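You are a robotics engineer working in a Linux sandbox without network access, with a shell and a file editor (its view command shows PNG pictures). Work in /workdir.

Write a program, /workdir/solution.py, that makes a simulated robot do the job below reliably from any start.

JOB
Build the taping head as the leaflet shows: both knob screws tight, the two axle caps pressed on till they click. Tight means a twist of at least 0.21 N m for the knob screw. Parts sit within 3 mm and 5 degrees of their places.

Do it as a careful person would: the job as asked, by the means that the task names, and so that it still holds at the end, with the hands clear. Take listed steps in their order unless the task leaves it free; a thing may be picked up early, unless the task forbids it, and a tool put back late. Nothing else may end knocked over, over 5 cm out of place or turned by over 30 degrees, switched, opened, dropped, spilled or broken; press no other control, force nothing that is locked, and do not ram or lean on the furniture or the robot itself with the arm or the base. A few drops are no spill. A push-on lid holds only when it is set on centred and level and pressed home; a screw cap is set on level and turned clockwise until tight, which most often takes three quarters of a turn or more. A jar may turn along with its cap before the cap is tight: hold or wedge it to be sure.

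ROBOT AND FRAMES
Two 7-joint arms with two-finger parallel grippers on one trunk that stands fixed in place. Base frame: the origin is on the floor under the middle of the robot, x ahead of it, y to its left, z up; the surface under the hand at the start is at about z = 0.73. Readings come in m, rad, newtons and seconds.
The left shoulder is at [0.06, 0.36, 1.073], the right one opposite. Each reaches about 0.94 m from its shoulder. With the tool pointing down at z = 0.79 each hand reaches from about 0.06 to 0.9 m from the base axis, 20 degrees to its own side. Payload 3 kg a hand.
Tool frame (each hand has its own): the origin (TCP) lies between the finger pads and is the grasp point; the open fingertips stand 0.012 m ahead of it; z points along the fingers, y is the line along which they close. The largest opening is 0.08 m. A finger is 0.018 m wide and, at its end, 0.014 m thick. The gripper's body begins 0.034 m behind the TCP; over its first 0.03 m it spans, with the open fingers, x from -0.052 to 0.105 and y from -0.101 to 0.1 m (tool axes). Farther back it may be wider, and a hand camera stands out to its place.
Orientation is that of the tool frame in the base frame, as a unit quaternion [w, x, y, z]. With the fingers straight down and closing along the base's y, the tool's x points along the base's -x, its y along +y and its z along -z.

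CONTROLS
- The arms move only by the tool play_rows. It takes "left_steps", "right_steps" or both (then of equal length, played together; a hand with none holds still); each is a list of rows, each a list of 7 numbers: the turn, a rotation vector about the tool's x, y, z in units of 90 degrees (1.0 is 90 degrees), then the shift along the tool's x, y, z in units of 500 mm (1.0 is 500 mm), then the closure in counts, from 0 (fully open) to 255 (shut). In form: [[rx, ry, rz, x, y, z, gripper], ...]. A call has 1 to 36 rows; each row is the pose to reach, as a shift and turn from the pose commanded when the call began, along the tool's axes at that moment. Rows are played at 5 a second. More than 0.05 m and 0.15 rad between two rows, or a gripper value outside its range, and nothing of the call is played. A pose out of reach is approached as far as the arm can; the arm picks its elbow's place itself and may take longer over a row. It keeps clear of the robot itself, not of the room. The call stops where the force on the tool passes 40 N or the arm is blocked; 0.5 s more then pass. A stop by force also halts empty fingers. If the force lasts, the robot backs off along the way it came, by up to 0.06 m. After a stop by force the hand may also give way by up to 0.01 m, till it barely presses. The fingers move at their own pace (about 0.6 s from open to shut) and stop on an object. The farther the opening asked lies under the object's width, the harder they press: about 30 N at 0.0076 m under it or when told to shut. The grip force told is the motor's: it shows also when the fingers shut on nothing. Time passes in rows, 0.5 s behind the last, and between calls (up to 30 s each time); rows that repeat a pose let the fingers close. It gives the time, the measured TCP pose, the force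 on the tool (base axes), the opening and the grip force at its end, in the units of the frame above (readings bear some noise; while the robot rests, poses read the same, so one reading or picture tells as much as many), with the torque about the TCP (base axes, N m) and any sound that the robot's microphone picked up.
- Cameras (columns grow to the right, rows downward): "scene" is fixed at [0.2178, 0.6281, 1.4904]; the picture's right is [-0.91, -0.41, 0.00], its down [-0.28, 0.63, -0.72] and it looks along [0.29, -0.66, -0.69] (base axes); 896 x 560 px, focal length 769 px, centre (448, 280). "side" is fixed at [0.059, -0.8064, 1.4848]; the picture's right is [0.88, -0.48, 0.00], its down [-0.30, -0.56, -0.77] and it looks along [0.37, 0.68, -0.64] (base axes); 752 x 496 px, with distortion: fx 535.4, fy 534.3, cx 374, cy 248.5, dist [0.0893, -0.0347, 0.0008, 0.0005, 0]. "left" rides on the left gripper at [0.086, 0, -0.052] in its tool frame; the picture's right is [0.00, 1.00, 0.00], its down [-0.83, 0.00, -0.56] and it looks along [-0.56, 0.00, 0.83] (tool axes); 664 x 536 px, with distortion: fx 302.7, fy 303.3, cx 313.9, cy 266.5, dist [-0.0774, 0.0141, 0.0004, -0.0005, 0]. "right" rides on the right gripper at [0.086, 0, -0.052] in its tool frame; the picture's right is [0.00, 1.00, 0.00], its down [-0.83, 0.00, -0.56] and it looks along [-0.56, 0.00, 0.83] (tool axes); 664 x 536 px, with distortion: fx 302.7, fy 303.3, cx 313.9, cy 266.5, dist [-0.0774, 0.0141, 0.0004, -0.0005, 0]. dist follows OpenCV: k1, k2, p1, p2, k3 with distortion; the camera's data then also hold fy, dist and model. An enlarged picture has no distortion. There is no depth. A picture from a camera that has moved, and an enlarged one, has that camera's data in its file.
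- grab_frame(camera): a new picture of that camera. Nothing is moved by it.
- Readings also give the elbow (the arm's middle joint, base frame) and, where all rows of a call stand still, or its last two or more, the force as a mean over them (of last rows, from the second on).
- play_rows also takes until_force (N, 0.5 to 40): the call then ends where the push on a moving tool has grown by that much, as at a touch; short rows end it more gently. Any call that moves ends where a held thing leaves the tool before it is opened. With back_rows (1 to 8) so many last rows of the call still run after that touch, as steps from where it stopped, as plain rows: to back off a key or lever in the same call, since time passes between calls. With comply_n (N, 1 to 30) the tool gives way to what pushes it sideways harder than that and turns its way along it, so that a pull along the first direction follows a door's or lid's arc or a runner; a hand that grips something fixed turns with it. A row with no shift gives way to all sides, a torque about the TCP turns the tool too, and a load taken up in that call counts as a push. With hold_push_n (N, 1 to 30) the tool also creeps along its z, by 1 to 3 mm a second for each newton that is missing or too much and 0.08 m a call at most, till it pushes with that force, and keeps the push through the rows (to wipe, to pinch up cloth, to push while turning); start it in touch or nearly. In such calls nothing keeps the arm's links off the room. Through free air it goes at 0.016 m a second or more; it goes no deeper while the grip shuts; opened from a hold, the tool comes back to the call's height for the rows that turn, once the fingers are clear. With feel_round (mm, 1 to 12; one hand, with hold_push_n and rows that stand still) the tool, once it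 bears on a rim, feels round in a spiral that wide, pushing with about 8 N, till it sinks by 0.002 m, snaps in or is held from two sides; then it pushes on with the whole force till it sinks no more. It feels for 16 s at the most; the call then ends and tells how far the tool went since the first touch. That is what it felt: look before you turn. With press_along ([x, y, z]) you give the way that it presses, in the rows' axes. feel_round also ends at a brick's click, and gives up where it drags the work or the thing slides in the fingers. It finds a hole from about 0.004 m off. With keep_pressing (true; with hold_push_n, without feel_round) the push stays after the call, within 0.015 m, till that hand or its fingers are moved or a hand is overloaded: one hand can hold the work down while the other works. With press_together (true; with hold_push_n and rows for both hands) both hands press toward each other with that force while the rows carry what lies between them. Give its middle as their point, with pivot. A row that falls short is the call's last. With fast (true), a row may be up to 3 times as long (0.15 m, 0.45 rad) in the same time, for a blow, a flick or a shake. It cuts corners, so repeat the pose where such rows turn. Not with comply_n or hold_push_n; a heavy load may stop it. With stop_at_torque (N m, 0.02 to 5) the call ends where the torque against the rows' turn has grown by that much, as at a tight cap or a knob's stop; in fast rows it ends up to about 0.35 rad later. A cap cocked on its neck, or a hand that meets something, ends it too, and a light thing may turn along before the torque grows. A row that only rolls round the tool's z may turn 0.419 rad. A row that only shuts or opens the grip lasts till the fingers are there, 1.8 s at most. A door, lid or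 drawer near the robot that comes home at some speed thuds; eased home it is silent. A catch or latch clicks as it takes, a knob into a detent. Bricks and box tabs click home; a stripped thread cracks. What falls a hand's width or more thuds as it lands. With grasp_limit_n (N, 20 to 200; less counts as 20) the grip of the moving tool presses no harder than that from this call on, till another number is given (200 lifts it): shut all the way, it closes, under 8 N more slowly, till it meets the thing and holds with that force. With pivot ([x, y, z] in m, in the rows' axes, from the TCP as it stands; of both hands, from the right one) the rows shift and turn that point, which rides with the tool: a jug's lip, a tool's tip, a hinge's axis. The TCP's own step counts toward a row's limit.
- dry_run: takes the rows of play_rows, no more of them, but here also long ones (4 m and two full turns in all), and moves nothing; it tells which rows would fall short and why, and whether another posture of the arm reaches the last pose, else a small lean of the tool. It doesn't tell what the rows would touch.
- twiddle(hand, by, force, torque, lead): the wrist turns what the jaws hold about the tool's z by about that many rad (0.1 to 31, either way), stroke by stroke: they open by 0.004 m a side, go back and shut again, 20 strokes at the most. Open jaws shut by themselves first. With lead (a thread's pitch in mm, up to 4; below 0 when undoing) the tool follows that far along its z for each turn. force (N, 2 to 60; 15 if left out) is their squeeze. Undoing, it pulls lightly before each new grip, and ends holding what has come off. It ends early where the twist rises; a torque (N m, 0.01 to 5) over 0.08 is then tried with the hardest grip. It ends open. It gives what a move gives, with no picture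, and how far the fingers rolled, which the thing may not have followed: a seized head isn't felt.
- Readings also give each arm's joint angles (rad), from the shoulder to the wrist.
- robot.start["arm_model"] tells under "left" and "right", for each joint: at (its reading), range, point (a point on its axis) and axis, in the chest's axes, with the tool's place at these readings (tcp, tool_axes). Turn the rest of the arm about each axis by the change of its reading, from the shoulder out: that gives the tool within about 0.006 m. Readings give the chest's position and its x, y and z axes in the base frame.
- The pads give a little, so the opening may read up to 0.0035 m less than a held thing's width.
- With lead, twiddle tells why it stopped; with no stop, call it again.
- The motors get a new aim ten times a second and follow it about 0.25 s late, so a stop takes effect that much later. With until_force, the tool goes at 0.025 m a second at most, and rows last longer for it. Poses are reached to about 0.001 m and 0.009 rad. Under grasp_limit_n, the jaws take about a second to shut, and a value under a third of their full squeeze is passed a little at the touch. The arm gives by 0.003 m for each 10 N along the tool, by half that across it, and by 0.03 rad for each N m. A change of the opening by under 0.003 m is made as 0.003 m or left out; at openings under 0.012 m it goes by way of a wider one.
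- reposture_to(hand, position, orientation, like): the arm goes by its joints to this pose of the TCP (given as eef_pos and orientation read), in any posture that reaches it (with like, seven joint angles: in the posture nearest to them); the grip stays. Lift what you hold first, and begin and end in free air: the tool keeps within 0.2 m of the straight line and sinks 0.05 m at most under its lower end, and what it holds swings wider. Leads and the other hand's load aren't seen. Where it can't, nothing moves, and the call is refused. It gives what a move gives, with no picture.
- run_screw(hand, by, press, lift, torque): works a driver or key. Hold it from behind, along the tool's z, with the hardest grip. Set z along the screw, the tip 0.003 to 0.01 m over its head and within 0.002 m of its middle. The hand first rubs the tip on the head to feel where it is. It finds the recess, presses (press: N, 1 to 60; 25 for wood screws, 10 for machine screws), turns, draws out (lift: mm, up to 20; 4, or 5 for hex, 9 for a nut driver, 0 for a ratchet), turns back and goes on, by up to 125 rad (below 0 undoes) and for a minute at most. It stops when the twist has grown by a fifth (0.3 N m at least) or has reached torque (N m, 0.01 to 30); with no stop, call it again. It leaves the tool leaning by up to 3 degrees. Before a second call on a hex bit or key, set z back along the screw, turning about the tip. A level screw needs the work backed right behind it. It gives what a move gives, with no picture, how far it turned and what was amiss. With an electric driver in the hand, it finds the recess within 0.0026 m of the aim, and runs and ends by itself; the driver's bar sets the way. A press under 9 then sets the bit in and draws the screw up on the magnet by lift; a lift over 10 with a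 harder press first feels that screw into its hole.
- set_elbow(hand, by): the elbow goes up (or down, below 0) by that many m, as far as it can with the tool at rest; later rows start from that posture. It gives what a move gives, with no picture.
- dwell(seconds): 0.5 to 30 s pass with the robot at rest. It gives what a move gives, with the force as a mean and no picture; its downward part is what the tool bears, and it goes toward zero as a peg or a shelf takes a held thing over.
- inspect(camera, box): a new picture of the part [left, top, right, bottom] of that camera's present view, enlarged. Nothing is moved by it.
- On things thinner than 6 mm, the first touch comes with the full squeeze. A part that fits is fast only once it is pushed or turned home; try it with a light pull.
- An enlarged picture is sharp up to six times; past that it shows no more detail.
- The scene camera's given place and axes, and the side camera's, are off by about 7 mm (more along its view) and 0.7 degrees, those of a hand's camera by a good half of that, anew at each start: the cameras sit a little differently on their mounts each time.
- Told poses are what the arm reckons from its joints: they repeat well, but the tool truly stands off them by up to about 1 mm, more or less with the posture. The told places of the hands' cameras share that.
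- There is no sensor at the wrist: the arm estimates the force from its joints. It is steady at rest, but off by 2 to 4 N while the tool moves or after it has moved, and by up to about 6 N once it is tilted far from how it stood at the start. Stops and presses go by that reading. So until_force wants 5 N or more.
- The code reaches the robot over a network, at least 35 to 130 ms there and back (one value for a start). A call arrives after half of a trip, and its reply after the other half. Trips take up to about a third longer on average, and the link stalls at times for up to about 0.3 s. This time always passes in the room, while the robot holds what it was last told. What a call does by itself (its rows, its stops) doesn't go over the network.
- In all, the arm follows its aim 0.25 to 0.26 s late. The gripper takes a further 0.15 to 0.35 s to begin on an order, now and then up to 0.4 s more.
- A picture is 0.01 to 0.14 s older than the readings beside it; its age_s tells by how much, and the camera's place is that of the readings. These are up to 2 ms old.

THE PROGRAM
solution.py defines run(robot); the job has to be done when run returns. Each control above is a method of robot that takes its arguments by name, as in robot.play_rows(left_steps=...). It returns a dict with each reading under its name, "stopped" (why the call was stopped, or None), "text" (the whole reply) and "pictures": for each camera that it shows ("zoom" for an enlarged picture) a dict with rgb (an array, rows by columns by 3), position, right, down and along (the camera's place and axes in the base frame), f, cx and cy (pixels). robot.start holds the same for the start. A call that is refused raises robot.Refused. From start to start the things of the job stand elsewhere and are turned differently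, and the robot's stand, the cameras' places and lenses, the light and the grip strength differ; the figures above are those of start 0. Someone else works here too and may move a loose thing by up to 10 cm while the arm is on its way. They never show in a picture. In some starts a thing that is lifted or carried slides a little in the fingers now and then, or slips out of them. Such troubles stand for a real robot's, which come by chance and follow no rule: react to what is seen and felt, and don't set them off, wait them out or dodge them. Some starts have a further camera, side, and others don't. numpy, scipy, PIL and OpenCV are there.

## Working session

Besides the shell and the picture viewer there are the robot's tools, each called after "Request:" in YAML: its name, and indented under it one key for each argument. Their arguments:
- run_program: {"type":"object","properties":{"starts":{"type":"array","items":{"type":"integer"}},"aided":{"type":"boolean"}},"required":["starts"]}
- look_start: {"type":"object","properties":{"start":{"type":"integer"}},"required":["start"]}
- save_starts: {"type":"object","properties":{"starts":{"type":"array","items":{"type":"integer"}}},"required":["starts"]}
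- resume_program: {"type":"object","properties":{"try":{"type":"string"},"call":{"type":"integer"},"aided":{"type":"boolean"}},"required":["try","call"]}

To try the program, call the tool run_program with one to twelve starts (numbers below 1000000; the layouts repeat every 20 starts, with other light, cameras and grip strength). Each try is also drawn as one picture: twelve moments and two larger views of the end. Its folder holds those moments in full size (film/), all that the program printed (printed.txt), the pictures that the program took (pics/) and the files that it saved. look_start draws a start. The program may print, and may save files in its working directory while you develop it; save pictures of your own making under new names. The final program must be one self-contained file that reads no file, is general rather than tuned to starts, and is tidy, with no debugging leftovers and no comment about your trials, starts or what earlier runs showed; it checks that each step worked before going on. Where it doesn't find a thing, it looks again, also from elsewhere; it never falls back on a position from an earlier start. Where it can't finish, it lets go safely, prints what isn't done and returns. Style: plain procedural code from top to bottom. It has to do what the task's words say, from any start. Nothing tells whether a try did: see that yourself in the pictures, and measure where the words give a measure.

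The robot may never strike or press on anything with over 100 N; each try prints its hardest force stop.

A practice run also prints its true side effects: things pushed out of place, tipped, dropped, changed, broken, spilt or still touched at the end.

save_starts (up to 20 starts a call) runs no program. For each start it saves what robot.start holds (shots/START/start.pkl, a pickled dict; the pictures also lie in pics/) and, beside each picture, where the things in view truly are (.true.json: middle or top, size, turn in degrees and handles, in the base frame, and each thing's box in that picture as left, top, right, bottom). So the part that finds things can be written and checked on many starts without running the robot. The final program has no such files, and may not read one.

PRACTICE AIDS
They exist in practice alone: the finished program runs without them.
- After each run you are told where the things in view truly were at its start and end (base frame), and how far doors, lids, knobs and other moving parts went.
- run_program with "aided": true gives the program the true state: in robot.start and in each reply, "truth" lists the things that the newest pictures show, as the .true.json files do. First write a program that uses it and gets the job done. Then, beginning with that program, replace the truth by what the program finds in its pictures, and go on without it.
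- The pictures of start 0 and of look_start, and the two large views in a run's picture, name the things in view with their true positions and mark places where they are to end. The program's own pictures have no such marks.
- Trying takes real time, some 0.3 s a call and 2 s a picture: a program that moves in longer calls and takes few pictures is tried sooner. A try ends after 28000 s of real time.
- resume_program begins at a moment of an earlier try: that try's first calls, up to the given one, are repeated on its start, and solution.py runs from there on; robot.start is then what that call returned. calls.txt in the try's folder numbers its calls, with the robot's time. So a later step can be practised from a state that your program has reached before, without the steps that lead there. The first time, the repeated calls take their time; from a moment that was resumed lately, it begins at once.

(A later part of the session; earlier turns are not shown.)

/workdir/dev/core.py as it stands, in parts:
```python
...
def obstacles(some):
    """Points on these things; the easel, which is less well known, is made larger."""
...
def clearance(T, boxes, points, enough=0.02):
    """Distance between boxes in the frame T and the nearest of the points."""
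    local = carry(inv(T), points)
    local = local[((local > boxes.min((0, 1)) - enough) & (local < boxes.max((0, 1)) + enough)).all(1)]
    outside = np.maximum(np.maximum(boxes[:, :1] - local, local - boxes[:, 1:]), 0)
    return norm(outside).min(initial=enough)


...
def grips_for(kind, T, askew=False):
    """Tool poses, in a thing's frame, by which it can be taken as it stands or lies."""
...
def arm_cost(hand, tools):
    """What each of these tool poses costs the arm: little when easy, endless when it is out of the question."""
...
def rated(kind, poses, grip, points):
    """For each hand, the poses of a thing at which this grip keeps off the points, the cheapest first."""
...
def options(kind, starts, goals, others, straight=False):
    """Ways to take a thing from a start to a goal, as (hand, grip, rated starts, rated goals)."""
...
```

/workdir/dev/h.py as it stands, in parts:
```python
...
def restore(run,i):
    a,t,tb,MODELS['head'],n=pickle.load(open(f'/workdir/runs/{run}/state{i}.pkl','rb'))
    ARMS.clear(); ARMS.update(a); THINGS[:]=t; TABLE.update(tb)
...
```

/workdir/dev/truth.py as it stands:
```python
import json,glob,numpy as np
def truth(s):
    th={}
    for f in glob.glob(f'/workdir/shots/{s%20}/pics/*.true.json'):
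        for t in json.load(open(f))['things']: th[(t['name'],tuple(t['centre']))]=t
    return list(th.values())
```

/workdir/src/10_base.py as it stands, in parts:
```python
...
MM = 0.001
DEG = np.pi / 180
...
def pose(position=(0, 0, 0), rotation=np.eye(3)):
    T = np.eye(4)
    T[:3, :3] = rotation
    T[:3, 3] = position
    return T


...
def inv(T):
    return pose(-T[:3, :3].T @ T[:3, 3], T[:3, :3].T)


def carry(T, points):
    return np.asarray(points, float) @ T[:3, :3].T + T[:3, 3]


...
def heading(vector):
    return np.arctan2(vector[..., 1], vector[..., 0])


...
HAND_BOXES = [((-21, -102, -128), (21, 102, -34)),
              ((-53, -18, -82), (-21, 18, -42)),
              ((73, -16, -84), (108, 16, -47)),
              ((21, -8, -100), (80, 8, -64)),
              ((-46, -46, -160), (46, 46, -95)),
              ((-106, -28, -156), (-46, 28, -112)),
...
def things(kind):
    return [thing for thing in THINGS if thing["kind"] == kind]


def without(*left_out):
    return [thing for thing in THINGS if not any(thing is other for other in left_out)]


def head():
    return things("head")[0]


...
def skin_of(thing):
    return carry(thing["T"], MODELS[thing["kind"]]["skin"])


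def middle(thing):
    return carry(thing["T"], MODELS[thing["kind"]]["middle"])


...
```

```bash
cd /workdir/dev; cat > t51.py <<'EOF'
from h import *
full=list(core.HAND_BOXES); old=[b for b in full if b[0][0]!=-106]
restore('034_start139',7); t=things('chute')[0]; E=things('easel')[0]; print(middle(t),heading(t['T'][:3,0])/DEG, 'easel',E['T'][:3,3],E['T'][:3,2], carry(inv(E['T']),middle(t)))
goal=head()['T']@pose(np.array([-2,-46,13.3])*MM)
for B in (old,full):
    core.HAND_BOXES[:]=B
    W=options('chute',[t['T']],[goal],without(t))
    W.sort(key=lambda w:w[2][0][0]+w[3][0][0])
    for h,g,a,b in W[:6]:
        T=a[0][1]@g
        box=np.array([full[5]])*MM
        print(h,round(a[0][0],1),round(b[0][0],1),'x',T[:3,0],'pilot clearance',round(clearance(T,box,obstacles([E]),0.1),3),round(clearance(T,box,skin_of(E),0.1),3))
    print()
EOF
python t51.py; grep -h "next_move = (chute" ../runs/0*_start{19,39,59,79,99,119,139,159}/log.txt 2>/dev/null | cut -c1-170
```

```text
[0.686 0.15  0.763] 129.1133426234298 easel [ 0.728 -0.129  0.861] [-0.864 -0.059  0.499] [-0.095  0.282 -0.028]
left 6.7 7.2 x [ 0.729  0.593 -0.342] pilot clearance 0.038 0.06
left 6.8 7.2 x [-0.729 -0.593  0.342] pilot clearance 0.097 0.1
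left 7.3 7.6 x [ 0.672  0.546 -0.5  ] pilot clearance 0.041 0.063
left 7.3 7.6 x [-0.672 -0.546  0.5  ] pilot clearance 0.1 0.1
left 9.5 8.8 x [ 0.548  0.446 -0.707] pilot clearance 0.047 0.069
left 9.5 8.7 x [-0.548 -0.446  0.707] pilot clearance 0.1 0.1

left 6.7 7.2 x [ 0.729  0.593 -0.342] pilot clearance 0.038 0.06
left 6.8 7.2 x [-0.729 -0.593  0.342] pilot clearance 0.097 0.1
left 7.3 7.6 x [ 0.672  0.546 -0.5  ] pilot clearance 0.041 0.063
left 7.3 7.6 x [-0.672 -0.546  0.5  ] pilot clearance 0.1 0.1
left 9.5 8.8 x [ 0.548  0.446 -0.707] pilot clearance 0.047 0.069
left 9.5 8.7 x [-0.548 -0.446  0.707] pilot clearance 0.1 0.1

[278 376s] < next_move = (chute@[0.685 0.151 0.763], left, [0.6851 0.151  0.787 ]y-51t0.0, ([0.5422 0.1815 0.73  ]y0t0.0, [0.5422 0.1815 0.73  ]y30t0.0, [0.5422 0.1815 0.
[304 410s] < next_move = (chute@[0.542 0.18  0.763], right, [0.5423 0.1796 0.787 ]y-30t0.1, ([ 0.4102 -0.0526  0.7441]y-90t0.0), head@[ 0.456 -0.055  0.78 ]) cpu0.1
[259 328s] < next_move = (chute@[0.685 0.15  0.763], left, [0.6836 0.1515 0.7867]y-51t20.0, ([0.6421 0.4002 0.73  ]y0t0.0, [0.6421 0.4002 0.73  ]y30t0.0, [0.6421 0.4002 0
[283 357s] < next_move = (chute@[0.64  0.4   0.763], left, [0.6404 0.3999 0.7866]y-270t0.0, ([ 0.411  -0.052   0.7432]y-90t0.1), head@[ 0.457 -0.054  0.779]) cpu0.0
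[390 539s] < next_move = (chute@[0.686 0.15  0.763], left, [0.6852 0.1513 0.7869]y-51t10.0, ([0.583  0.2719 0.73  ]y0t0.0, [0.583  0.2719 0.73  ]y30t0.0, [0.583  0.2719 0
[416 577s] < next_move = (chute@[0.542 0.17  0.763], right, [0.542  0.1704 0.7871]y-30t0.1, ([ 0.4121 -0.0528  0.7439]y-90t0.3), head@[ 0.458 -0.055  0.78 ]) cpu0.1
[446 619s] < next_move = (chute@[0.507 0.114 0.763], right, [0.5072 0.1136 0.7956]y3t0.1, ([ 0.4121 -0.0528  0.7439]y-90t0.3), head@[ 0.458 -0.055  0.78 ]) cpu0.0
[337 454s] < next_move = (chute@[0.685 0.151 0.763], left, [0.6841 0.1515 0.7871]y-51t10.0, ([0.583  0.2757 0.73  ]y0t0.0, [0.583  0.2757 0.73  ]y30t0.0, [0.583  0.2757 0
[363 488s] < next_move = (chute@[0.542 0.174 0.763], right, [0.5422 0.1745 0.7872]y-30t0.1, ([ 0.4104 -0.0516  0.7441]y-90t0.0), head@[ 0.456 -0.054  0.78 ]) cpu0.1
[305 403s] < next_move = (chute@[0.686 0.15  0.763], left, [0.685 0.151 0.787]y-51t10.0, ([0.5829 0.2728 0.73  ]y0t0.0, [0.5829 0.2728 0.73  ]y30t0.0, [0.5829 0.2728 0.73
[331 437s] < next_move = (chute@[0.542 0.172 0.763], right, [0.542  0.1718 0.7872]y-30t0.0, ([ 0.4113 -0.0523  0.744 ]y-90t0.1), head@[ 0.457 -0.054  0.78 ]) cpu0.1
[352 476s] < next_move = (chute@[0.686 0.151 0.763], left, [0.6859 0.1507 0.7868]y-51t0.0, ([0.5432 0.1805 0.73  ]y0t0.0, [0.5432 0.1805 0.73  ]y30t0.0, [0.5432 0.1805 0.
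[378 510s] < next_move = (chute@[0.543 0.179 0.763], right, [0.5428 0.1789 0.787 ]y-30t0.1, ([ 0.4109 -0.0519  0.7438]y-90t0.1), head@[ 0.457 -0.054  0.78 ]) cpu0.1
[409 564s] < next_move = (chute@[0.542 0.178 0.763], right, [0.5424 0.1777 0.7866]y-30t0.1, ([ 0.4109 -0.0519  0.7438]y-90t0.1), head@[ 0.457 -0.054  0.78 ]) cpu0.1
```

```bash
cd /workdir/dev; cat > t51.py <<'EOF'
from h import *
full=list(core.HAND_BOXES); old=[b for b in full if b[0][0]!=-106]
for run in ('034_start139','035_start159'):
  restore(run,7); t=things('chute')[0]; E=things('easel')[0]; P=obstacles(without(t))
  for g in grips_for('chute',t['T']):
    if abs(g[0,1])>0.5: continue
    T=t['T']@g; c=[]
    for B in (old,full):
        core.HAND_BOXES[:]=B
        r=rated('chute',[t['T']],g,P); c.append([round(float(v[0][0]),1) if v else None for v in r.values()])
    box=np.array([full[5]])*MM
    print(c,'x',T[:3,0],'z',T[2,3].round(3),'pilot clearance',round(clearance(T,box,obstacles([E]),0.1),3),round(clearance(T,box,skin_of(E),0.1),3),'arm',arm_cost('left',T[None]).round(1))
  print()
EOF
python t51.py
```

```text
[[None, None], [None, None]] x [ 0.631 -0.776 -0.   ] z 0.787 pilot clearance 0.1 0.1 arm [inf]
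[[None, None], [None, None]] x [ 0.631 -0.776 -0.   ] z 0.796 pilot clearance 0.1 0.1 arm [inf]
[[None, None], [None, None]] x [ 0.621 -0.764  0.173] z 0.787 pilot clearance 0.1 0.1 arm [inf]
[[None, None], [None, None]] x [ 0.621 -0.764 -0.174] z 0.787 pilot clearance 0.087 0.1 arm [inf]
[[None, None], [None, None]] x [ 0.593 -0.729  0.342] z 0.787 pilot clearance 0.1 0.1 arm [inf]
[[None, None], [None, None]] x [ 0.593 -0.729 -0.342] z 0.787 pilot clearance 0.065 0.087 arm [inf]
[[None, None], [None, None]] x [ 0.546 -0.672  0.5  ] z 0.786 pilot clearance 0.1 0.1 arm [inf]
[[None, None], [None, None]] x [ 0.546 -0.672 -0.5  ] z 0.786 pilot clearance 0.036 0.058 arm [inf]
[[None, None], [None, None]] x [ 0.446 -0.549  0.707] z 0.785 pilot clearance 0.1 0.1 arm [inf]
[[None, None], [None, None]] x [ 0.446 -0.549 -0.707] z 0.785 pilot clearance 0.0 0.015 arm [inf]
[[1.6, None], [None, None]] x [-0.631  0.776  0.   ] z 0.787 pilot clearance 0.0 0.0 arm [0.]
[[2.4, None], [None, None]] x [-0.631  0.776  0.   ] z 0.796 pilot clearance 0.0 0.0 arm [0.]
[[None, None], [None, None]] x [-0.621  0.764  0.174] z 0.787 pilot clearance 0.0 0.0 arm [0.8]
[[0.4, None], [None, None]] x [-0.621  0.764 -0.173] z 0.787 pilot clearance 0.0 0.009 arm [0.1]
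[[None, None], [None, None]] x [-0.593  0.729  0.342] z 0.787 pilot clearance 0.0 0.0 arm [inf]
[[0.5, None], [0.7, None]] x [-0.593  0.729 -0.342] z 0.787 pilot clearance 0.014 0.036 arm [0.5]
[[None, None], [None, None]] x [-0.546  0.672  0.5  ] z 0.786 pilot clearance 0.017 0.003 arm [inf]
[[1.0, None], [1.0, None]] x [-0.546  0.672 -0.5  ] z 0.786 pilot clearance 0.041 0.064 arm [1.]
[[None, None], [None, None]] x [-0.446  0.549  0.707] z 0.785 pilot clearance 0.047 0.032 arm [inf]
[[2.3, None], [2.3, None]] x [-0.446  0.549 -0.707] z 0.785 pilot clearance 0.082 0.1 arm [2.3]
Traceback (most recent call last):
  File "/workdir/dev/t51.py", line 4, in <module>
    restore(run,7); t=things('chute')[0]; E=things('easel')[0]; P=obstacles(without(t))
    ~~~~~~~^^^^^^^
  File "/workdir/dev/h.py", line 24, in restore
    a,t,tb,MODELS['head'],n=pickle.load(open(f'/workdir/runs/{run}/state{i}.pkl','rb'))
                                        ~~~~^^^^^^^^^^^^^^^^^^^^^^^^^^^^^^^^^^^^^^^^^^
FileNotFoundError: [Errno 2] No such file or directory: '/workdir/runs/035_start159/state7.pkl'
```

Request:
run_program:
  starts: [172,173,174,175,176,177,178,179,180,181,182,183]
  aided: false

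```text
start 172: the program ran to its end; ended at 1015 s after 588 calls; force stops 0; side effects: none; picture: runs/040_start172/film.png
truly, at the start (base frame, m): head frame middle [0.528, -0.037, 0.778], turned -89.0 degrees; spacer sleeve middle [0.393, 0.146, 0.764], turned 116.0 degrees; spacer sleeve middle [0.502, 0.215, 0.764], turned 82.0 degrees; guide roller middle [0.394, -0.003, 0.763], turned 79.0 degrees; guide roller middle [0.673, -0.055, 0.763], turned -41.0 degrees; guide roller middle [0.459, 0.377, 0.763], turned 107.0 degrees; wiper roller middle [0.426, 0.047, 0.763], turned -89.0 degrees; press roller middle [0.619, 0.251, 0.758], turned 103.0 degrees; flanged bush middle [0.783, 0.254, 0.739], turned -178.0 degrees; flanged bush middle [0.432, 0.214, 0.739], turned -90.0 degrees; tape chute middle [0.553, 0.169, 0.763], turned 2.0 degrees; cover plate middle [0.509, -0.305, 0.746], turned -90.0 degrees; knob screw middle [0.664, -0.171, 0.74], turned -69.0 degrees; knob screw middle [0.654, -0.406, 0.74], turned 39.0 degrees; axle cap middle [0.391, -0.206, 0.738], turned 57.0 degrees; axle cap middle [0.407, -0.16, 0.738], turned 34.0 degrees
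truly, at the end (base frame, m): head frame middle [0.527, -0.037, 0.778], turned -88.0 degrees; spacer sleeve middle [0.476, 0.059, 0.777], turned 92.0 degrees; spacer sleeve middle [0.577, -0.134, 0.777], turned 55.0 degrees; guide roller middle [0.571, -0.024, 0.776], turned 158.0 degrees; guide roller middle [0.519, 0.019, 0.776], turned -1.0 degrees; guide roller middle [0.566, 0.052, 0.776], turned 68.0 degrees; wiper roller middle [0.491, -0.13, 0.776], turned -30.0 degrees; press roller middle [0.538, -0.081, 0.777], turned 80.0 degrees; flanged bush middle [0.538, -0.081, 0.752], turned 133.0 degrees; flanged bush middle [0.538, -0.081, 0.801], turned -50.0 degrees; tape chute middle [0.482, -0.036, 0.776], turned -88.0 degrees; cover plate middle [0.527, -0.038, 0.826], turned -89.0 degrees; knob screw middle [0.476, 0.059, 0.821], turned -76.0 degrees; knob screw middle [0.578, -0.134, 0.821], turned 92.0 degrees; axle cap middle [0.538, -0.081, 0.825], turned 57.0 degrees; axle cap middle [0.492, -0.13, 0.825], turned 40.0 degrees

start 173: the program ran to its end; ended at 1092 s after 606 calls; force stops 0; side effects: none; picture: runs/040_start173/film.png
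truly, at the start (base frame, m): head frame middle [0.571, 0.061, 0.778], turned -76.0 degrees; spacer sleeve middle [0.367, 0.326, 0.764], turned -62.0 degrees; spacer sleeve middle [0.608, 0.432, 0.764], turned 16.0 degrees; guide roller middle [0.348, 0.003, 0.763], turned -87.0 degrees; guide roller middle [0.405, 0.394, 0.763], turned -152.0 degrees; guide roller middle [0.449, 0.22, 0.763], turned -150.0 degrees; wiper roller middle [0.527, 0.262, 0.763], turned 136.0 degrees; press roller middle [0.429, 0.132, 0.758], turned 148.0 degrees; flanged bush middle [0.36, 0.064, 0.739], turned 159.0 degrees; flanged bush middle [0.376, 0.236, 0.739], turned -113.0 degrees; tape chute middle [0.442, 0.325, 0.763], turned 125.0 degrees; cover plate middle [0.411, -0.251, 0.746], turned 97.0 degrees; knob screw middle [0.609, -0.279, 0.74], turned -142.0 degrees; knob screw middle [0.524, -0.13, 0.74], turned 75.0 degrees; axle cap middle [0.605, -0.199, 0.738], turned -158.0 degrees; axle cap middle [0.599, -0.148, 0.738], turned -91.0 degrees
truly, at the end (base frame, m): head frame middle [0.571, 0.061, 0.778], turned -76.0 degrees; spacer sleeve middle [0.641, -0.023, 0.777], turned -155.0 degrees; spacer sleeve middle [0.501, 0.144, 0.777], turned -17.0 degrees; guide roller middle [0.591, 0.156, 0.776], turned -117.0 degrees; guide roller middle [0.552, 0.113, 0.776], turned 172.0 degrees; guide roller middle [0.611, 0.083, 0.776], turned -164.0 degrees; wiper roller middle [0.556, -0.038, 0.776], turned 111.0 degrees; press roller middle [0.591, 0.02, 0.777], turned -122.0 degrees; flanged bush middle [0.591, 0.02, 0.752], turned -162.0 degrees; flanged bush middle [0.591, 0.02, 0.801], turned -79.0 degrees; tape chute middle [0.527, 0.052, 0.776], turned -76.0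 degrees; cover plate middle [0.571, 0.061, 0.826], turned -76.0 degrees; knob screw middle [0.641, -0.023, 0.821], turned -97.0 degrees; knob screw middle [0.501, 0.144, 0.821], turned -41.0 degrees; axle cap middle [0.591, 0.02, 0.825], turned -124.0 degrees; axle cap middle [0.556, -0.038, 0.825], turned -71.0 degrees

start 174: the program ran to its end; ended at 1192 s after 660 calls; force stops 0; side effects: none; picture: runs/040_start174/film.png
truly, at the start (base frame, m): head frame middle [0.549, -0.153, 0.778], turned -91.0 degrees; spacer sleeve middle [0.406, 0.277, 0.764], turned -140.0 degrees; spacer sleeve middle [0.513, 0.231, 0.764], turned 170.0 degrees; guide roller middle [0.451, 0.114, 0.763], turned 47.0 degrees; guide roller middle [0.386, -0.075, 0.763], turned -30.0 degrees; guide roller middle [0.584, 0.0, 0.763], turned -22.0 degrees; wiper roller middle [0.397, 0.174, 0.763], turned 29.0 degrees; press roller middle [0.585, 0.231, 0.758], turned -102.0 degrees; flanged bush middle [0.438, -0.125, 0.739], turned 61.0 degrees; flanged bush middle [0.492, 0.173, 0.739], turned -86.0 degrees; tape chute middle [0.589, 0.064, 0.763], turned 32.0 degrees; cover plate middle [0.461, -0.437, 0.746], turned 94.0 degrees; knob screw middle [0.398, -0.216, 0.74], turned 86.0 degrees; knob screw middle [0.652, -0.574, 0.74], turned -43.0 degrees; axle cap middle [0.435, -0.274, 0.738], turned 22.0 degrees; axle cap middle [0.643, -0.186, 0.738], turned -52.0 degrees
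truly, at the end (base frame, m): head frame middle [0.549, -0.153, 0.778], turned -91.0 degrees; spacer sleeve middle [0.595, -0.252, 0.777], turned -175.0 degrees; spacer sleeve middle [0.502, -0.055, 0.777], turned 135.0 degrees; guide roller middle [0.544, -0.097, 0.776], turned -84.0 degrees; guide roller middle [0.592, -0.066, 0.776], turned -17.0 degrees; guide roller middle [0.593, -0.141, 0.776], turned -2.0 degrees; wiper roller middle [0.51, -0.245, 0.776], turned -20.0 degrees; press roller middle [0.558, -0.197, 0.777], turned 133.0 degrees; flanged bush middle [0.558, -0.197, 0.752], turned 120.0 degrees; flanged bush middle [0.558, -0.197, 0.801], turned -24.0 degrees; tape chute middle [0.504, -0.15, 0.776], turned -91.0 degrees; cover plate middle [0.549, -0.153, 0.826], turned -91.0 degrees; knob screw middle [0.502, -0.054, 0.821], turned 133.0 degrees; knob screw middle [0.595, -0.252, 0.821], turned -46.0 degrees; axle cap middle [0.51, -0.245, 0.825], turned 18.0 degrees; axle cap middle [0.558, -0.197, 0.825], turned -140.0 degrees

start 175: the program ran to its end; ended at 1145 s after 643 calls; force stops 0; side effects: none; picture: runs/040_start175/film.png
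truly, at the start (base frame, m): head frame middle [0.391, 0.03, 0.778], turned -178.0 degrees; spacer sleeve middle [0.295, 0.175, 0.764], turned 88.0 degrees; spacer sleeve middle [0.499, 0.219, 0.764], turned 91.0 degrees; guide roller middle [0.259, -0.131, 0.763], turned -91.0 degrees; guide roller middle [0.248, 0.268, 0.763], turned -49.0 degrees; guide roller middle [0.402, 0.195, 0.763], turned 103.0 degrees; wiper roller middle [0.53, 0.317, 0.763], turned 53.0 degrees; press roller middle [0.361, 0.421, 0.758], turned 136.0 degrees; flanged bush middle [0.429, -0.111, 0.739], turned 132.0 degrees; flanged bush middle [0.353, 0.147, 0.739], turned -69.0 degrees; tape chute middle [0.655, 0.266, 0.763], turned 81.0 degrees; cover plate middle [0.317, -0.286, 0.746], turned -93.0 degrees; knob screw middle [0.575, -0.31, 0.74], turned 64.0 degrees; knob screw middle [0.554, -0.268, 0.74], turned -17.0 degrees; axle cap middle [0.452, -0.16, 0.738], turned -174.0 degrees; axle cap middle [0.306, -0.134, 0.738], turned 113.0 degrees
truly, at the end (base frame, m): head frame middle [0.39, 0.029, 0.778], turned -178.0 degrees; spacer sleeve middle [0.293, -0.021, 0.777], turned 26.0 degrees; spacer sleeve middle [0.486, 0.08, 0.777], turned 83.0 degrees; guide roller middle [0.403, -0.014, 0.776], turned -68.0 degrees; guide roller middle [0.446, 0.037, 0.776], turned 106.0 degrees; guide roller middle [0.479, -0.01, 0.776], turned 80.0 degrees; wiper roller middle [0.297, 0.064, 0.776], turned 2.0 degrees; press roller middle [0.347, 0.018, 0.777], turned 68.0 degrees; flanged bush middle [0.346, 0.018, 0.752], turned 153.0 degrees; flanged bush middle [0.347, 0.018, 0.801], turned -77.0 degrees; tape chute middle [0.391, 0.073, 0.776], turned -178.0 degrees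; cover plate middle [0.39, 0.029, 0.826], turned -178.0 degrees; knob screw middle [0.293, -0.021, 0.821], turned 177.0 degrees; knob screw middle [0.487, 0.08, 0.821], turned 148.0 degrees; axle cap middle [0.346, 0.018, 0.825], turned 171.0 degrees; axle cap middle [0.297, 0.065, 0.825], turned 148.0 degrees

start 176: the program ran to its end; ended at 1039 s after 616 calls; force stops 0; side effects: none; picture: runs/040_start176/film.png
truly, at the start (base frame, m): head frame middle [0.545, -0.09, 0.778], turned -79.0 degrees; spacer sleeve middle [0.336, -0.141, 0.764], turned 8.0 degrees; spacer sleeve middle [0.569, 0.163, 0.764], turned 103.0 degrees; guide roller middle [0.35, -0.027, 0.763], turned -100.0 degrees; guide roller middle [0.408, 0.058, 0.763], turned 149.0 degrees; guide roller middle [0.422, 0.196, 0.763], turned 118.0 degrees; wiper roller middle [0.565, 0.263, 0.763], turned -52.0 degrees; press roller middle [0.489, 0.185, 0.758], turned 179.0 degrees; flanged bush middle [0.411, -0.009, 0.739], turned 144.0 degrees; flanged bush middle [0.461, 0.12, 0.739], turned -106.0 degrees; tape chute middle [0.483, 0.33, 0.763], turned -111.0 degrees; cover plate middle [0.42, -0.467, 0.746], turned 89.0 degrees; knob screw middle [0.402, -0.104, 0.74], turned -124.0 degrees; knob screw middle [0.682, -0.385, 0.74], turned -22.0 degrees; axle cap middle [0.361, -0.278, 0.738], turned 96.0 degrees; axle cap middle [0.411, -0.179, 0.738], turned -33.0 degrees
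truly, at the end (base frame, m): head frame middle [0.545, -0.09, 0.778], turned -79.0 degrees; spacer sleeve middle [0.611, -0.176, 0.777], turned 2.0 degrees; spacer sleeve middle [0.478, -0.004, 0.777], turned 74.0 degrees; guide roller middle [0.527, -0.037, 0.776], turned -99.0 degrees; guide roller middle [0.585, -0.07, 0.776], turned 148.0 degrees; guide roller middle [0.568, 0.004, 0.776], turned 108.0 degrees; wiper roller middle [0.526, -0.188, 0.776], turned -89.0 degrees; press roller middle [0.564, -0.132, 0.777], turned 157.0 degrees; flanged bush middle [0.563, -0.132, 0.752], turned 57.0 degrees; flanged bush middle [0.563, -0.132, 0.801], turned -110.0 degrees; tape chute middle [0.5, -0.097, 0.776], turned -79.0 degrees; cover plate middle [0.545, -0.09, 0.826], turned -79.0 degrees; knob screw middle [0.611, -0.177, 0.821], turned -40.0 degrees; knob screw middle [0.478, -0.004, 0.821], turned 131.0 degrees; axle cap middle [0.526, -0.188, 0.825], turned 106.0 degrees; axle cap middle [0.563, -0.132, 0.825], turned 0.0 degrees

start 177: the program ran to its end; ended at 1447 s after 797 calls; force stops 1, the hardest at 40 N; side effects: none; picture: runs/040_start177/film.png
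truly, at the start (base frame, m): head frame middle [0.41, -0.109, 0.778], turned -85.0 degrees; spacer sleeve middle [0.544, -0.155, 0.764], turned 12.0 degrees; spacer sleeve middle [0.504, 0.151, 0.764], turned 2.0 degrees; guide roller middle [0.247, -0.037, 0.763], turned -151.0 degrees; guide roller middle [0.32, 0.32, 0.763], turned -142.0 degrees; guide roller middle [0.263, 0.061, 0.763], turned -73.0 degrees; wiper roller middle [0.549, 0.095, 0.763], turned 50.0 degrees; press roller middle [0.463, 0.224, 0.758], turned -26.0 degrees; flanged bush middle [0.453, 0.099, 0.739], turned -143.0 degrees; flanged bush middle [0.378, 0.166, 0.739], turned -109.0 degrees; tape chute middle [0.253, -0.197, 0.763], turned -127.0 degrees; cover plate middle [0.324, -0.45, 0.746], turned 112.0 degrees; knob screw middle [0.544, -0.435, 0.74], turned 155.0 degrees; knob screw middle [0.452, -0.257, 0.74], turned 163.0 degrees; axle cap middle [0.252, -0.123, 0.738], turned 87.0 degrees; axle cap middle [0.533, -0.085, 0.738], turned 65.0 degrees
truly, at the end (base frame, m): head frame middle [0.408, -0.11, 0.778], turned -85.0 degrees; spacer sleeve middle [0.464, -0.204, 0.777], turned 49.0 degrees; spacer sleeve middle [0.352, -0.016, 0.777], turned -2.0 degrees; guide roller middle [0.443, -0.019, 0.776], turned -120.0 degrees; guide roller middle [0.398, -0.055, 0.776], turned -112.0 degrees; guide roller middle [0.451, -0.095, 0.776], turned -68.0 degrees; wiper roller middle [0.378, -0.205, 0.776], turned -32.0 degrees; press roller middle [0.422, -0.153, 0.777], turned -51.0 degrees; flanged bush middle [0.422, -0.153, 0.752], turned -112.0 degrees; flanged bush middle [0.422, -0.153, 0.801], turned -149.0 degrees; tape chute middle [0.363, -0.111, 0.776],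 turned -85.0 degrees; cover plate middle [0.408, -0.11, 0.826], turned -85.0 degrees; knob screw middle [0.464, -0.204, 0.821], turned -25.0 degrees; knob screw middle [0.352, -0.016, 0.821], turned -159.0 degrees; axle cap middle [0.378, -0.205, 0.825], turned 124.0 degrees; axle cap middle [0.422, -0.153, 0.825], turned 4.0 degrees

start 178: the program ran to its end; ended at 1071 s after 617 calls; force stops 0; side effects: none; picture: runs/040_start178/film.png
truly, at the start (base frame, m): head frame middle [0.521, 0.011, 0.778], turned 179.0 degrees; spacer sleeve middle [0.655, 0.215, 0.764], turned -77.0 degrees; spacer sleeve middle [0.497, 0.221, 0.764], turned 78.0 degrees; guide roller middle [0.518, 0.394, 0.763], turned -115.0 degrees; guide roller middle [0.488, 0.142, 0.763], turned 0.0 degrees; guide roller middle [0.341, 0.187, 0.763], turned 168.0 degrees; wiper roller middle [0.618, 0.354, 0.763], turned -123.0 degrees; press roller middle [0.44, 0.506, 0.758], turned -63.0 degrees; flanged bush middle [0.403, 0.238, 0.739], turned -68.0 degrees; flanged bush middle [0.498, 0.313, 0.739], turned -89.0 degrees; tape chute middle [0.555, 0.304, 0.763], turned 116.0 degrees; cover plate middle [0.404, -0.249, 0.746], turned -89.0 degrees; knob screw middle [0.675, -0.196, 0.74], turned 38.0 degrees; knob screw middle [0.512, -0.129, 0.74], turned 158.0 degrees; axle cap middle [0.344, -0.084, 0.738], turned 22.0 degrees; axle cap middle [0.721, -0.136, 0.738], turned -95.0 degrees
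truly, at the end (base frame, m): head frame middle [0.521, 0.011, 0.778], turned 179.0 degrees; spacer sleeve middle [0.422, -0.036, 0.777], turned -147.0 degrees; spacer sleeve middle [0.619, 0.057, 0.777], turned 70.0 degrees; guide roller middle [0.533, -0.034, 0.776], turned -159.0 degrees; guide roller middle [0.608, -0.033, 0.776], turned -8.0 degrees; guide roller middle [0.577, 0.016, 0.776], turned 169.0 degrees; wiper roller middle [0.43, 0.05, 0.776], turned -163.0 degrees; press roller middle [0.476, 0.0, 0.777], turned -145.0 degrees; flanged bush middle [0.477, 0.001, 0.752], turned -107.0 degrees; flanged bush middle [0.476, 0.001, 0.801], turned -16.0 degrees; tape chute middle [0.523, 0.056, 0.776], turned 179.0 degrees; cover plate middle [0.521, 0.01, 0.826], turned 179.0 degrees; knob screw middle [0.619, 0.057, 0.821], turned 122.0 degrees; knob screw middle [0.422, -0.036, 0.821], turned -34.0 degrees; axle cap middle [0.477, 0.001, 0.825], turned 27.0 degrees; axle cap middle [0.429, 0.05, 0.825], turned -104.0 degrees

start 179: the program ran to its end; ended at 1095 s after 643 calls; force stops 0; side effects: none; picture: runs/040_start179/film.png
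truly, at the start (base frame, m): head frame middle [0.457, -0.054, 0.778], turned -90.0 degrees; spacer sleeve middle [0.452, 0.277, 0.764], turned -85.0 degrees; spacer sleeve middle [0.304, 0.318, 0.764], turned 37.0 degrees; guide roller middle [0.362, 0.102, 0.763], turned -158.0 degrees; guide roller middle [0.485, 0.214, 0.763], turned 87.0 degrees; guide roller middle [0.513, 0.114, 0.763], turned 48.0 degrees; wiper roller middle [0.599, 0.248, 0.763], turned 113.0 degrees; press roller middle [0.525, 0.323, 0.758], turned -132.0 degrees; flanged bush middle [0.603, -0.022, 0.739], turned 28.0 degrees; flanged bush middle [0.379, 0.252, 0.739], turned -86.0 degrees; tape chute middle [0.685, 0.151, 0.763], turned 129.0 degrees; cover plate middle [0.352, -0.35, 0.746], turned -99.0 degrees; knob screw middle [0.563, -0.24, 0.74], turned 134.0 degrees; knob screw middle [0.485, -0.413, 0.74], turned -177.0 degrees; axle cap middle [0.586, -0.133, 0.738], turned 157.0 degrees; axle cap middle [0.334, -0.16, 0.738], turned 70.0 degrees
truly, at the end (base frame, m): head frame middle [0.456, -0.055, 0.778], turned -90.0 degrees; spacer sleeve middle [0.408, 0.043, 0.777], turned -117.0 degrees; spacer sleeve middle [0.503, -0.153, 0.777], turned -93.0 degrees; guide roller middle [0.498, 0.033, 0.776], turned -163.0 degrees; guide roller middle [0.5, -0.043, 0.776], turned 56.0 degrees; guide roller middle [0.45, 0.002, 0.776], turned 33.0 degrees; wiper roller middle [0.417, -0.147, 0.776], turned 70.0 degrees; press roller middle [0.466, -0.098, 0.777], turned 101.0 degrees; flanged bush middle [0.466, -0.099, 0.752], turned -65.0 degrees; flanged bush middle [0.466, -0.099, 0.801], turned -135.0 degrees; tape chute middle [0.411, -0.052, 0.776], turned -90.0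 degrees; cover plate middle [0.456, -0.055, 0.826], turned -90.0 degrees; knob screw middle [0.408, 0.044, 0.821], turned 175.0 degrees; knob screw middle [0.503, -0.153, 0.821], turned -57.0 degrees; axle cap middle [0.466, -0.099, 0.825], turned 82.0 degrees; axle cap middle [0.417, -0.146, 0.825], turned 100.0 degrees

start 180: the program ran to its end; ended at 1197 s after 697 calls; force stops 1, the hardest at 40 N; side effects: none; picture: runs/040_start180/film.png
truly, at the start (base frame, m): head frame middle [0.445, -0.008, 0.778], turned -85.0 degrees; spacer sleeve middle [0.491, 0.192, 0.764], turned -99.0 degrees; spacer sleeve middle [0.689, 0.316, 0.764], turned 137.0 degrees; guide roller middle [0.421, 0.236, 0.763], turned 148.0 degrees; guide roller middle [0.336, -0.032, 0.763], turned -83.0 degrees; guide roller middle [0.335, 0.174, 0.763], turned 112.0 degrees; wiper roller middle [0.649, 0.198, 0.763], turned -75.0 degrees; press roller middle [0.58, 0.057, 0.758], turned -97.0 degrees; flanged bush middle [0.321, -0.161, 0.739], turned 178.0 degrees; flanged bush middle [0.415, 0.152, 0.739], turned -76.0 degrees; tape chute middle [0.466, 0.263, 0.763], turned -85.0 degrees; cover plate middle [0.455, -0.454, 0.746], turned -92.0 degrees; knob screw middle [0.648, -0.326, 0.74], turned -102.0 degrees; knob screw middle [0.575, -0.257, 0.74], turned 71.0 degrees; axle cap middle [0.512, -0.185, 0.738], turned 26.0 degrees; axle cap middle [0.583, -0.485, 0.738], turned -34.0 degrees
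truly, at the end (base frame, m): head frame middle [0.468, -0.008, 0.778], turned -85.0 degrees; spacer sleeve middle [0.413, 0.086, 0.777], turned -117.0 degrees; spacer sleeve middle [0.523, -0.102, 0.777], turned 86.0 degrees; guide roller middle [0.503, 0.083, 0.776], turned 61.0 degrees; guide roller middle [0.458, 0.047, 0.776], turned 37.0 degrees; guide roller middle [0.511, 0.008, 0.776], turned 105.0 degrees; wiper roller middle [0.437, -0.103, 0.776], turned -121.0 degrees; press roller middle [0.482, -0.051, 0.777], turned -153.0 degrees; flanged bush middle [0.482, -0.051, 0.752], turned -176.0 degrees; flanged bush middle [0.482, -0.051, 0.801], turned -112.0 degrees; tape chute middle [0.424, -0.009, 0.776], turned -86.0 degrees; cover plate middle [0.468, -0.008, 0.826], turned -85.0 degrees; knob screw middle [0.413, 0.086, 0.821], turned 70.0 degrees; knob screw middle [0.402, -0.276, 0.747], turned -25.0 degrees; axle cap middle [0.436, -0.641, 0.738], turned 26.0 degrees; axle cap middle [0.583, -0.485, 0.738], turned -34.0 degrees
Stopped: no way was found to take the knob screw to its place.
Not fitted: knob screw, axle cap, axle cap

start 181: the program ran to its end; ended at 1028 s after 587 calls; force stops 0; side effects: none; picture: runs/040_start181/film.png
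truly, at the start (base frame, m): head frame middle [0.442, -0.011, 0.778], turned 91.0 degrees; spacer sleeve middle [0.423, 0.381, 0.764], turned -168.0 degrees; spacer sleeve middle [0.567, 0.071, 0.764], turned 18.0 degrees; guide roller middle [0.554, 0.25, 0.763], turned 62.0 degrees; guide roller middle [0.603, -0.039, 0.763], turned -14.0 degrees; guide roller middle [0.703, 0.214, 0.763], turned 39.0 degrees; wiper roller middle [0.454, 0.325, 0.763], turned -173.0 degrees; press roller middle [0.478, 0.174, 0.758], turned 20.0 degrees; flanged bush middle [0.337, 0.025, 0.739], turned 26.0 degrees; flanged bush middle [0.367, 0.151, 0.739], turned -102.0 degrees; tape chute middle [0.348, 0.257, 0.763], turned 26.0 degrees; cover plate middle [0.376, -0.314, 0.746], turned -92.0 degrees; knob screw middle [0.542, -0.243, 0.74], turned -42.0 degrees; knob screw middle [0.575, -0.201, 0.74], turned -151.0 degrees; axle cap middle [0.599, 0.014, 0.738], turned 147.0 degrees; axle cap middle [0.461, -0.163, 0.738], turned -30.0 degrees
truly, at the end (base frame, m): head frame middle [0.442, -0.011, 0.778], turned 91.0 degrees; spacer sleeve middle [0.491, -0.108, 0.777], turned 138.0 degrees; spacer sleeve middle [0.392, 0.086, 0.777], turned 69.0 degrees; guide roller middle [0.4, -0.1, 0.776], turned 16.0 degrees; guide roller middle [0.398, -0.023, 0.776], turned -88.0 degrees; guide roller middle [0.448, -0.067, 0.776], turned -5.0 degrees; wiper roller middle [0.479, 0.081, 0.776], turned 159.0 degrees; press roller middle [0.431, 0.033, 0.777], turned 0.0 degrees; flanged bush middle [0.431, 0.033, 0.752], turned -38.0 degrees; flanged bush middle [0.431, 0.033, 0.801], turned -90.0 degrees; tape chute middle [0.487, -0.013, 0.776], turned 91.0 degrees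; cover plate middle [0.442, -0.012, 0.826], turned 91.0 degrees; knob screw middle [0.392, 0.086, 0.821], turned 171.0 degrees; knob screw middle [0.491, -0.109, 0.821], turned -75.0 degrees; axle cap middle [0.431, 0.033, 0.825], turned -147.0 degrees; axle cap middle [0.479, 0.081, 0.825], turned -37.0 degrees

start 182: the program ran to its end; ended at 1113 s after 656 calls; force stops 0; side effects: none; picture: runs/040_start182/film.png
truly, at the start (base frame, m): head frame middle [0.401, -0.082, 0.778], turned -87.0 degrees; spacer sleeve middle [0.511, -0.221, 0.764], turned -172.0 degrees; spacer sleeve middle [0.56, 0.13, 0.764], turned -13.0 degrees; guide roller middle [0.41, 0.148, 0.763], turned -124.0 degrees; guide roller middle [0.539, -0.021, 0.763], turned -128.0 degrees; guide roller middle [0.254, 0.141, 0.763], turned -73.0 degrees; wiper roller middle [0.265, 0.228, 0.763], turned -46.0 degrees; press roller middle [0.466, 0.238, 0.758], turned 113.0 degrees; flanged bush middle [0.482, 0.104, 0.739], turned 131.0 degrees; flanged bush middle [0.288, 0.091, 0.739], turned -80.0 degrees; tape chute middle [0.267, -0.051, 0.763], turned -104.0 degrees; cover plate middle [0.311, -0.401, 0.746], turned -97.0 degrees; knob screw middle [0.539, -0.16, 0.74], turned 59.0 degrees; knob screw middle [0.438, -0.267, 0.74], turned -169.0 degrees; axle cap middle [0.522, -0.31, 0.738], turned -166.0 degrees; axle cap middle [0.411, -0.552, 0.738], turned -36.0 degrees
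truly, at the end (base frame, m): head frame middle [0.423, -0.083, 0.778], turned -87.0 degrees; spacer sleeve middle [0.476, -0.179, 0.777], turned 154.0 degrees; spacer sleeve middle [0.37, 0.012, 0.777], turned -58.0 degrees; guide roller middle [0.461, 0.007, 0.776], turned -138.0 degrees; guide roller middle [0.466, -0.069, 0.776], turned -75.0 degrees; guide roller middle [0.414, -0.028, 0.776], turned 174.0 degrees; wiper roller middle [0.391, -0.177, 0.776], turned -117.0 degrees; press roller middle [0.436, -0.126, 0.777], turned 103.0 degrees; flanged bush middle [0.436, -0.126, 0.752], turned 39.0 degrees; flanged bush middle [0.436, -0.126, 0.801], turned -103.0 degrees; tape chute middle [0.379, -0.083, 0.776], turned -87.0 degrees; cover plate middle [0.423, -0.083, 0.826], turned -87.0 degrees; knob screw middle [0.37, 0.012, 0.821], turned 159.0 degrees; knob screw middle [0.768, -0.57, 0.747], turned -93.0 degrees; axle cap middle [0.522, -0.31, 0.738], turned -166.0 degrees; axle cap middle [0.411, -0.552, 0.738], turned -36.0 degrees
Stopped: no way was found to take the knob screw to its place.
Not fitted: knob screw, axle cap, axle cap

start 183: the program ran to its end; ended at 1109 s after 639 calls; force stops 0; side effects: none; picture: runs/040_start183/film.png
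truly, at the start (base frame, m): head frame middle [0.65, -0.05, 0.778], turned -90.0 degrees; spacer sleeve middle [0.782, 0.264, 0.764], turned -68.0 degrees; spacer sleeve middle [0.728, 0.175, 0.764], turned 151.0 degrees; guide roller middle [0.639, 0.257, 0.763], turned 127.0 degrees; guide roller middle [0.534, 0.052, 0.763], turned -9.0 degrees; guide roller middle [0.581, 0.185, 0.763], turned -4.0 degrees; wiper roller middle [0.576, 0.109, 0.763], turned -162.0 degrees; press roller middle [0.553, 0.272, 0.758], turned -41.0 degrees; flanged bush middle [0.711, 0.392, 0.739], turned 153.0 degrees; flanged bush middle [0.63, 0.207, 0.739], turned -94.0 degrees; tape chute middle [0.68, 0.105, 0.763], turned 10.0 degrees; cover plate middle [0.601, -0.326, 0.746], turned -90.0 degrees; knob screw middle [0.537, -0.046, 0.74], turned 179.0 degrees; knob screw middle [0.745, -0.118, 0.74], turned -90.0 degrees; axle cap middle [0.829, -0.217, 0.738], turned -50.0 degrees; axle cap middle [0.502, -0.315, 0.738], turned -44.0 degrees
truly, at the end (base frame, m): head frame middle [0.649, -0.05, 0.778], turned -90.0 degrees; spacer sleeve middle [0.697, -0.149, 0.777], turned -71.0 degrees; spacer sleeve middle [0.602, 0.047, 0.777], turned 142.0 degrees; guide roller middle [0.694, -0.038, 0.776], turned 118.0 degrees; guide roller middle [0.644, 0.006, 0.776], turned -91.0 degrees; guide roller middle [0.692, 0.037, 0.776], turned -28.0 degrees; wiper roller middle [0.611, -0.142, 0.776], turned 170.0 degrees; press roller middle [0.66, -0.094, 0.777], turned -159.0 degrees; flanged bush middle [0.659, -0.094, 0.752], turned 122.0 degrees; flanged bush middle [0.66, -0.094, 0.801], turned 170.0 degrees; tape chute middle [0.605, -0.048, 0.776], turned -90.0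 degrees; cover plate middle [0.65, -0.05, 0.826], turned -90.0 degrees; knob screw middle [0.697, -0.148, 0.821], turned -91.0 degrees; knob screw middle [0.602, 0.048, 0.821], turned 33.0 degrees; axle cap middle [0.611, -0.142, 0.825], turned 12.0 degrees; axle cap middle [0.659, -0.094, 0.825], turned -24.0 degrees
```

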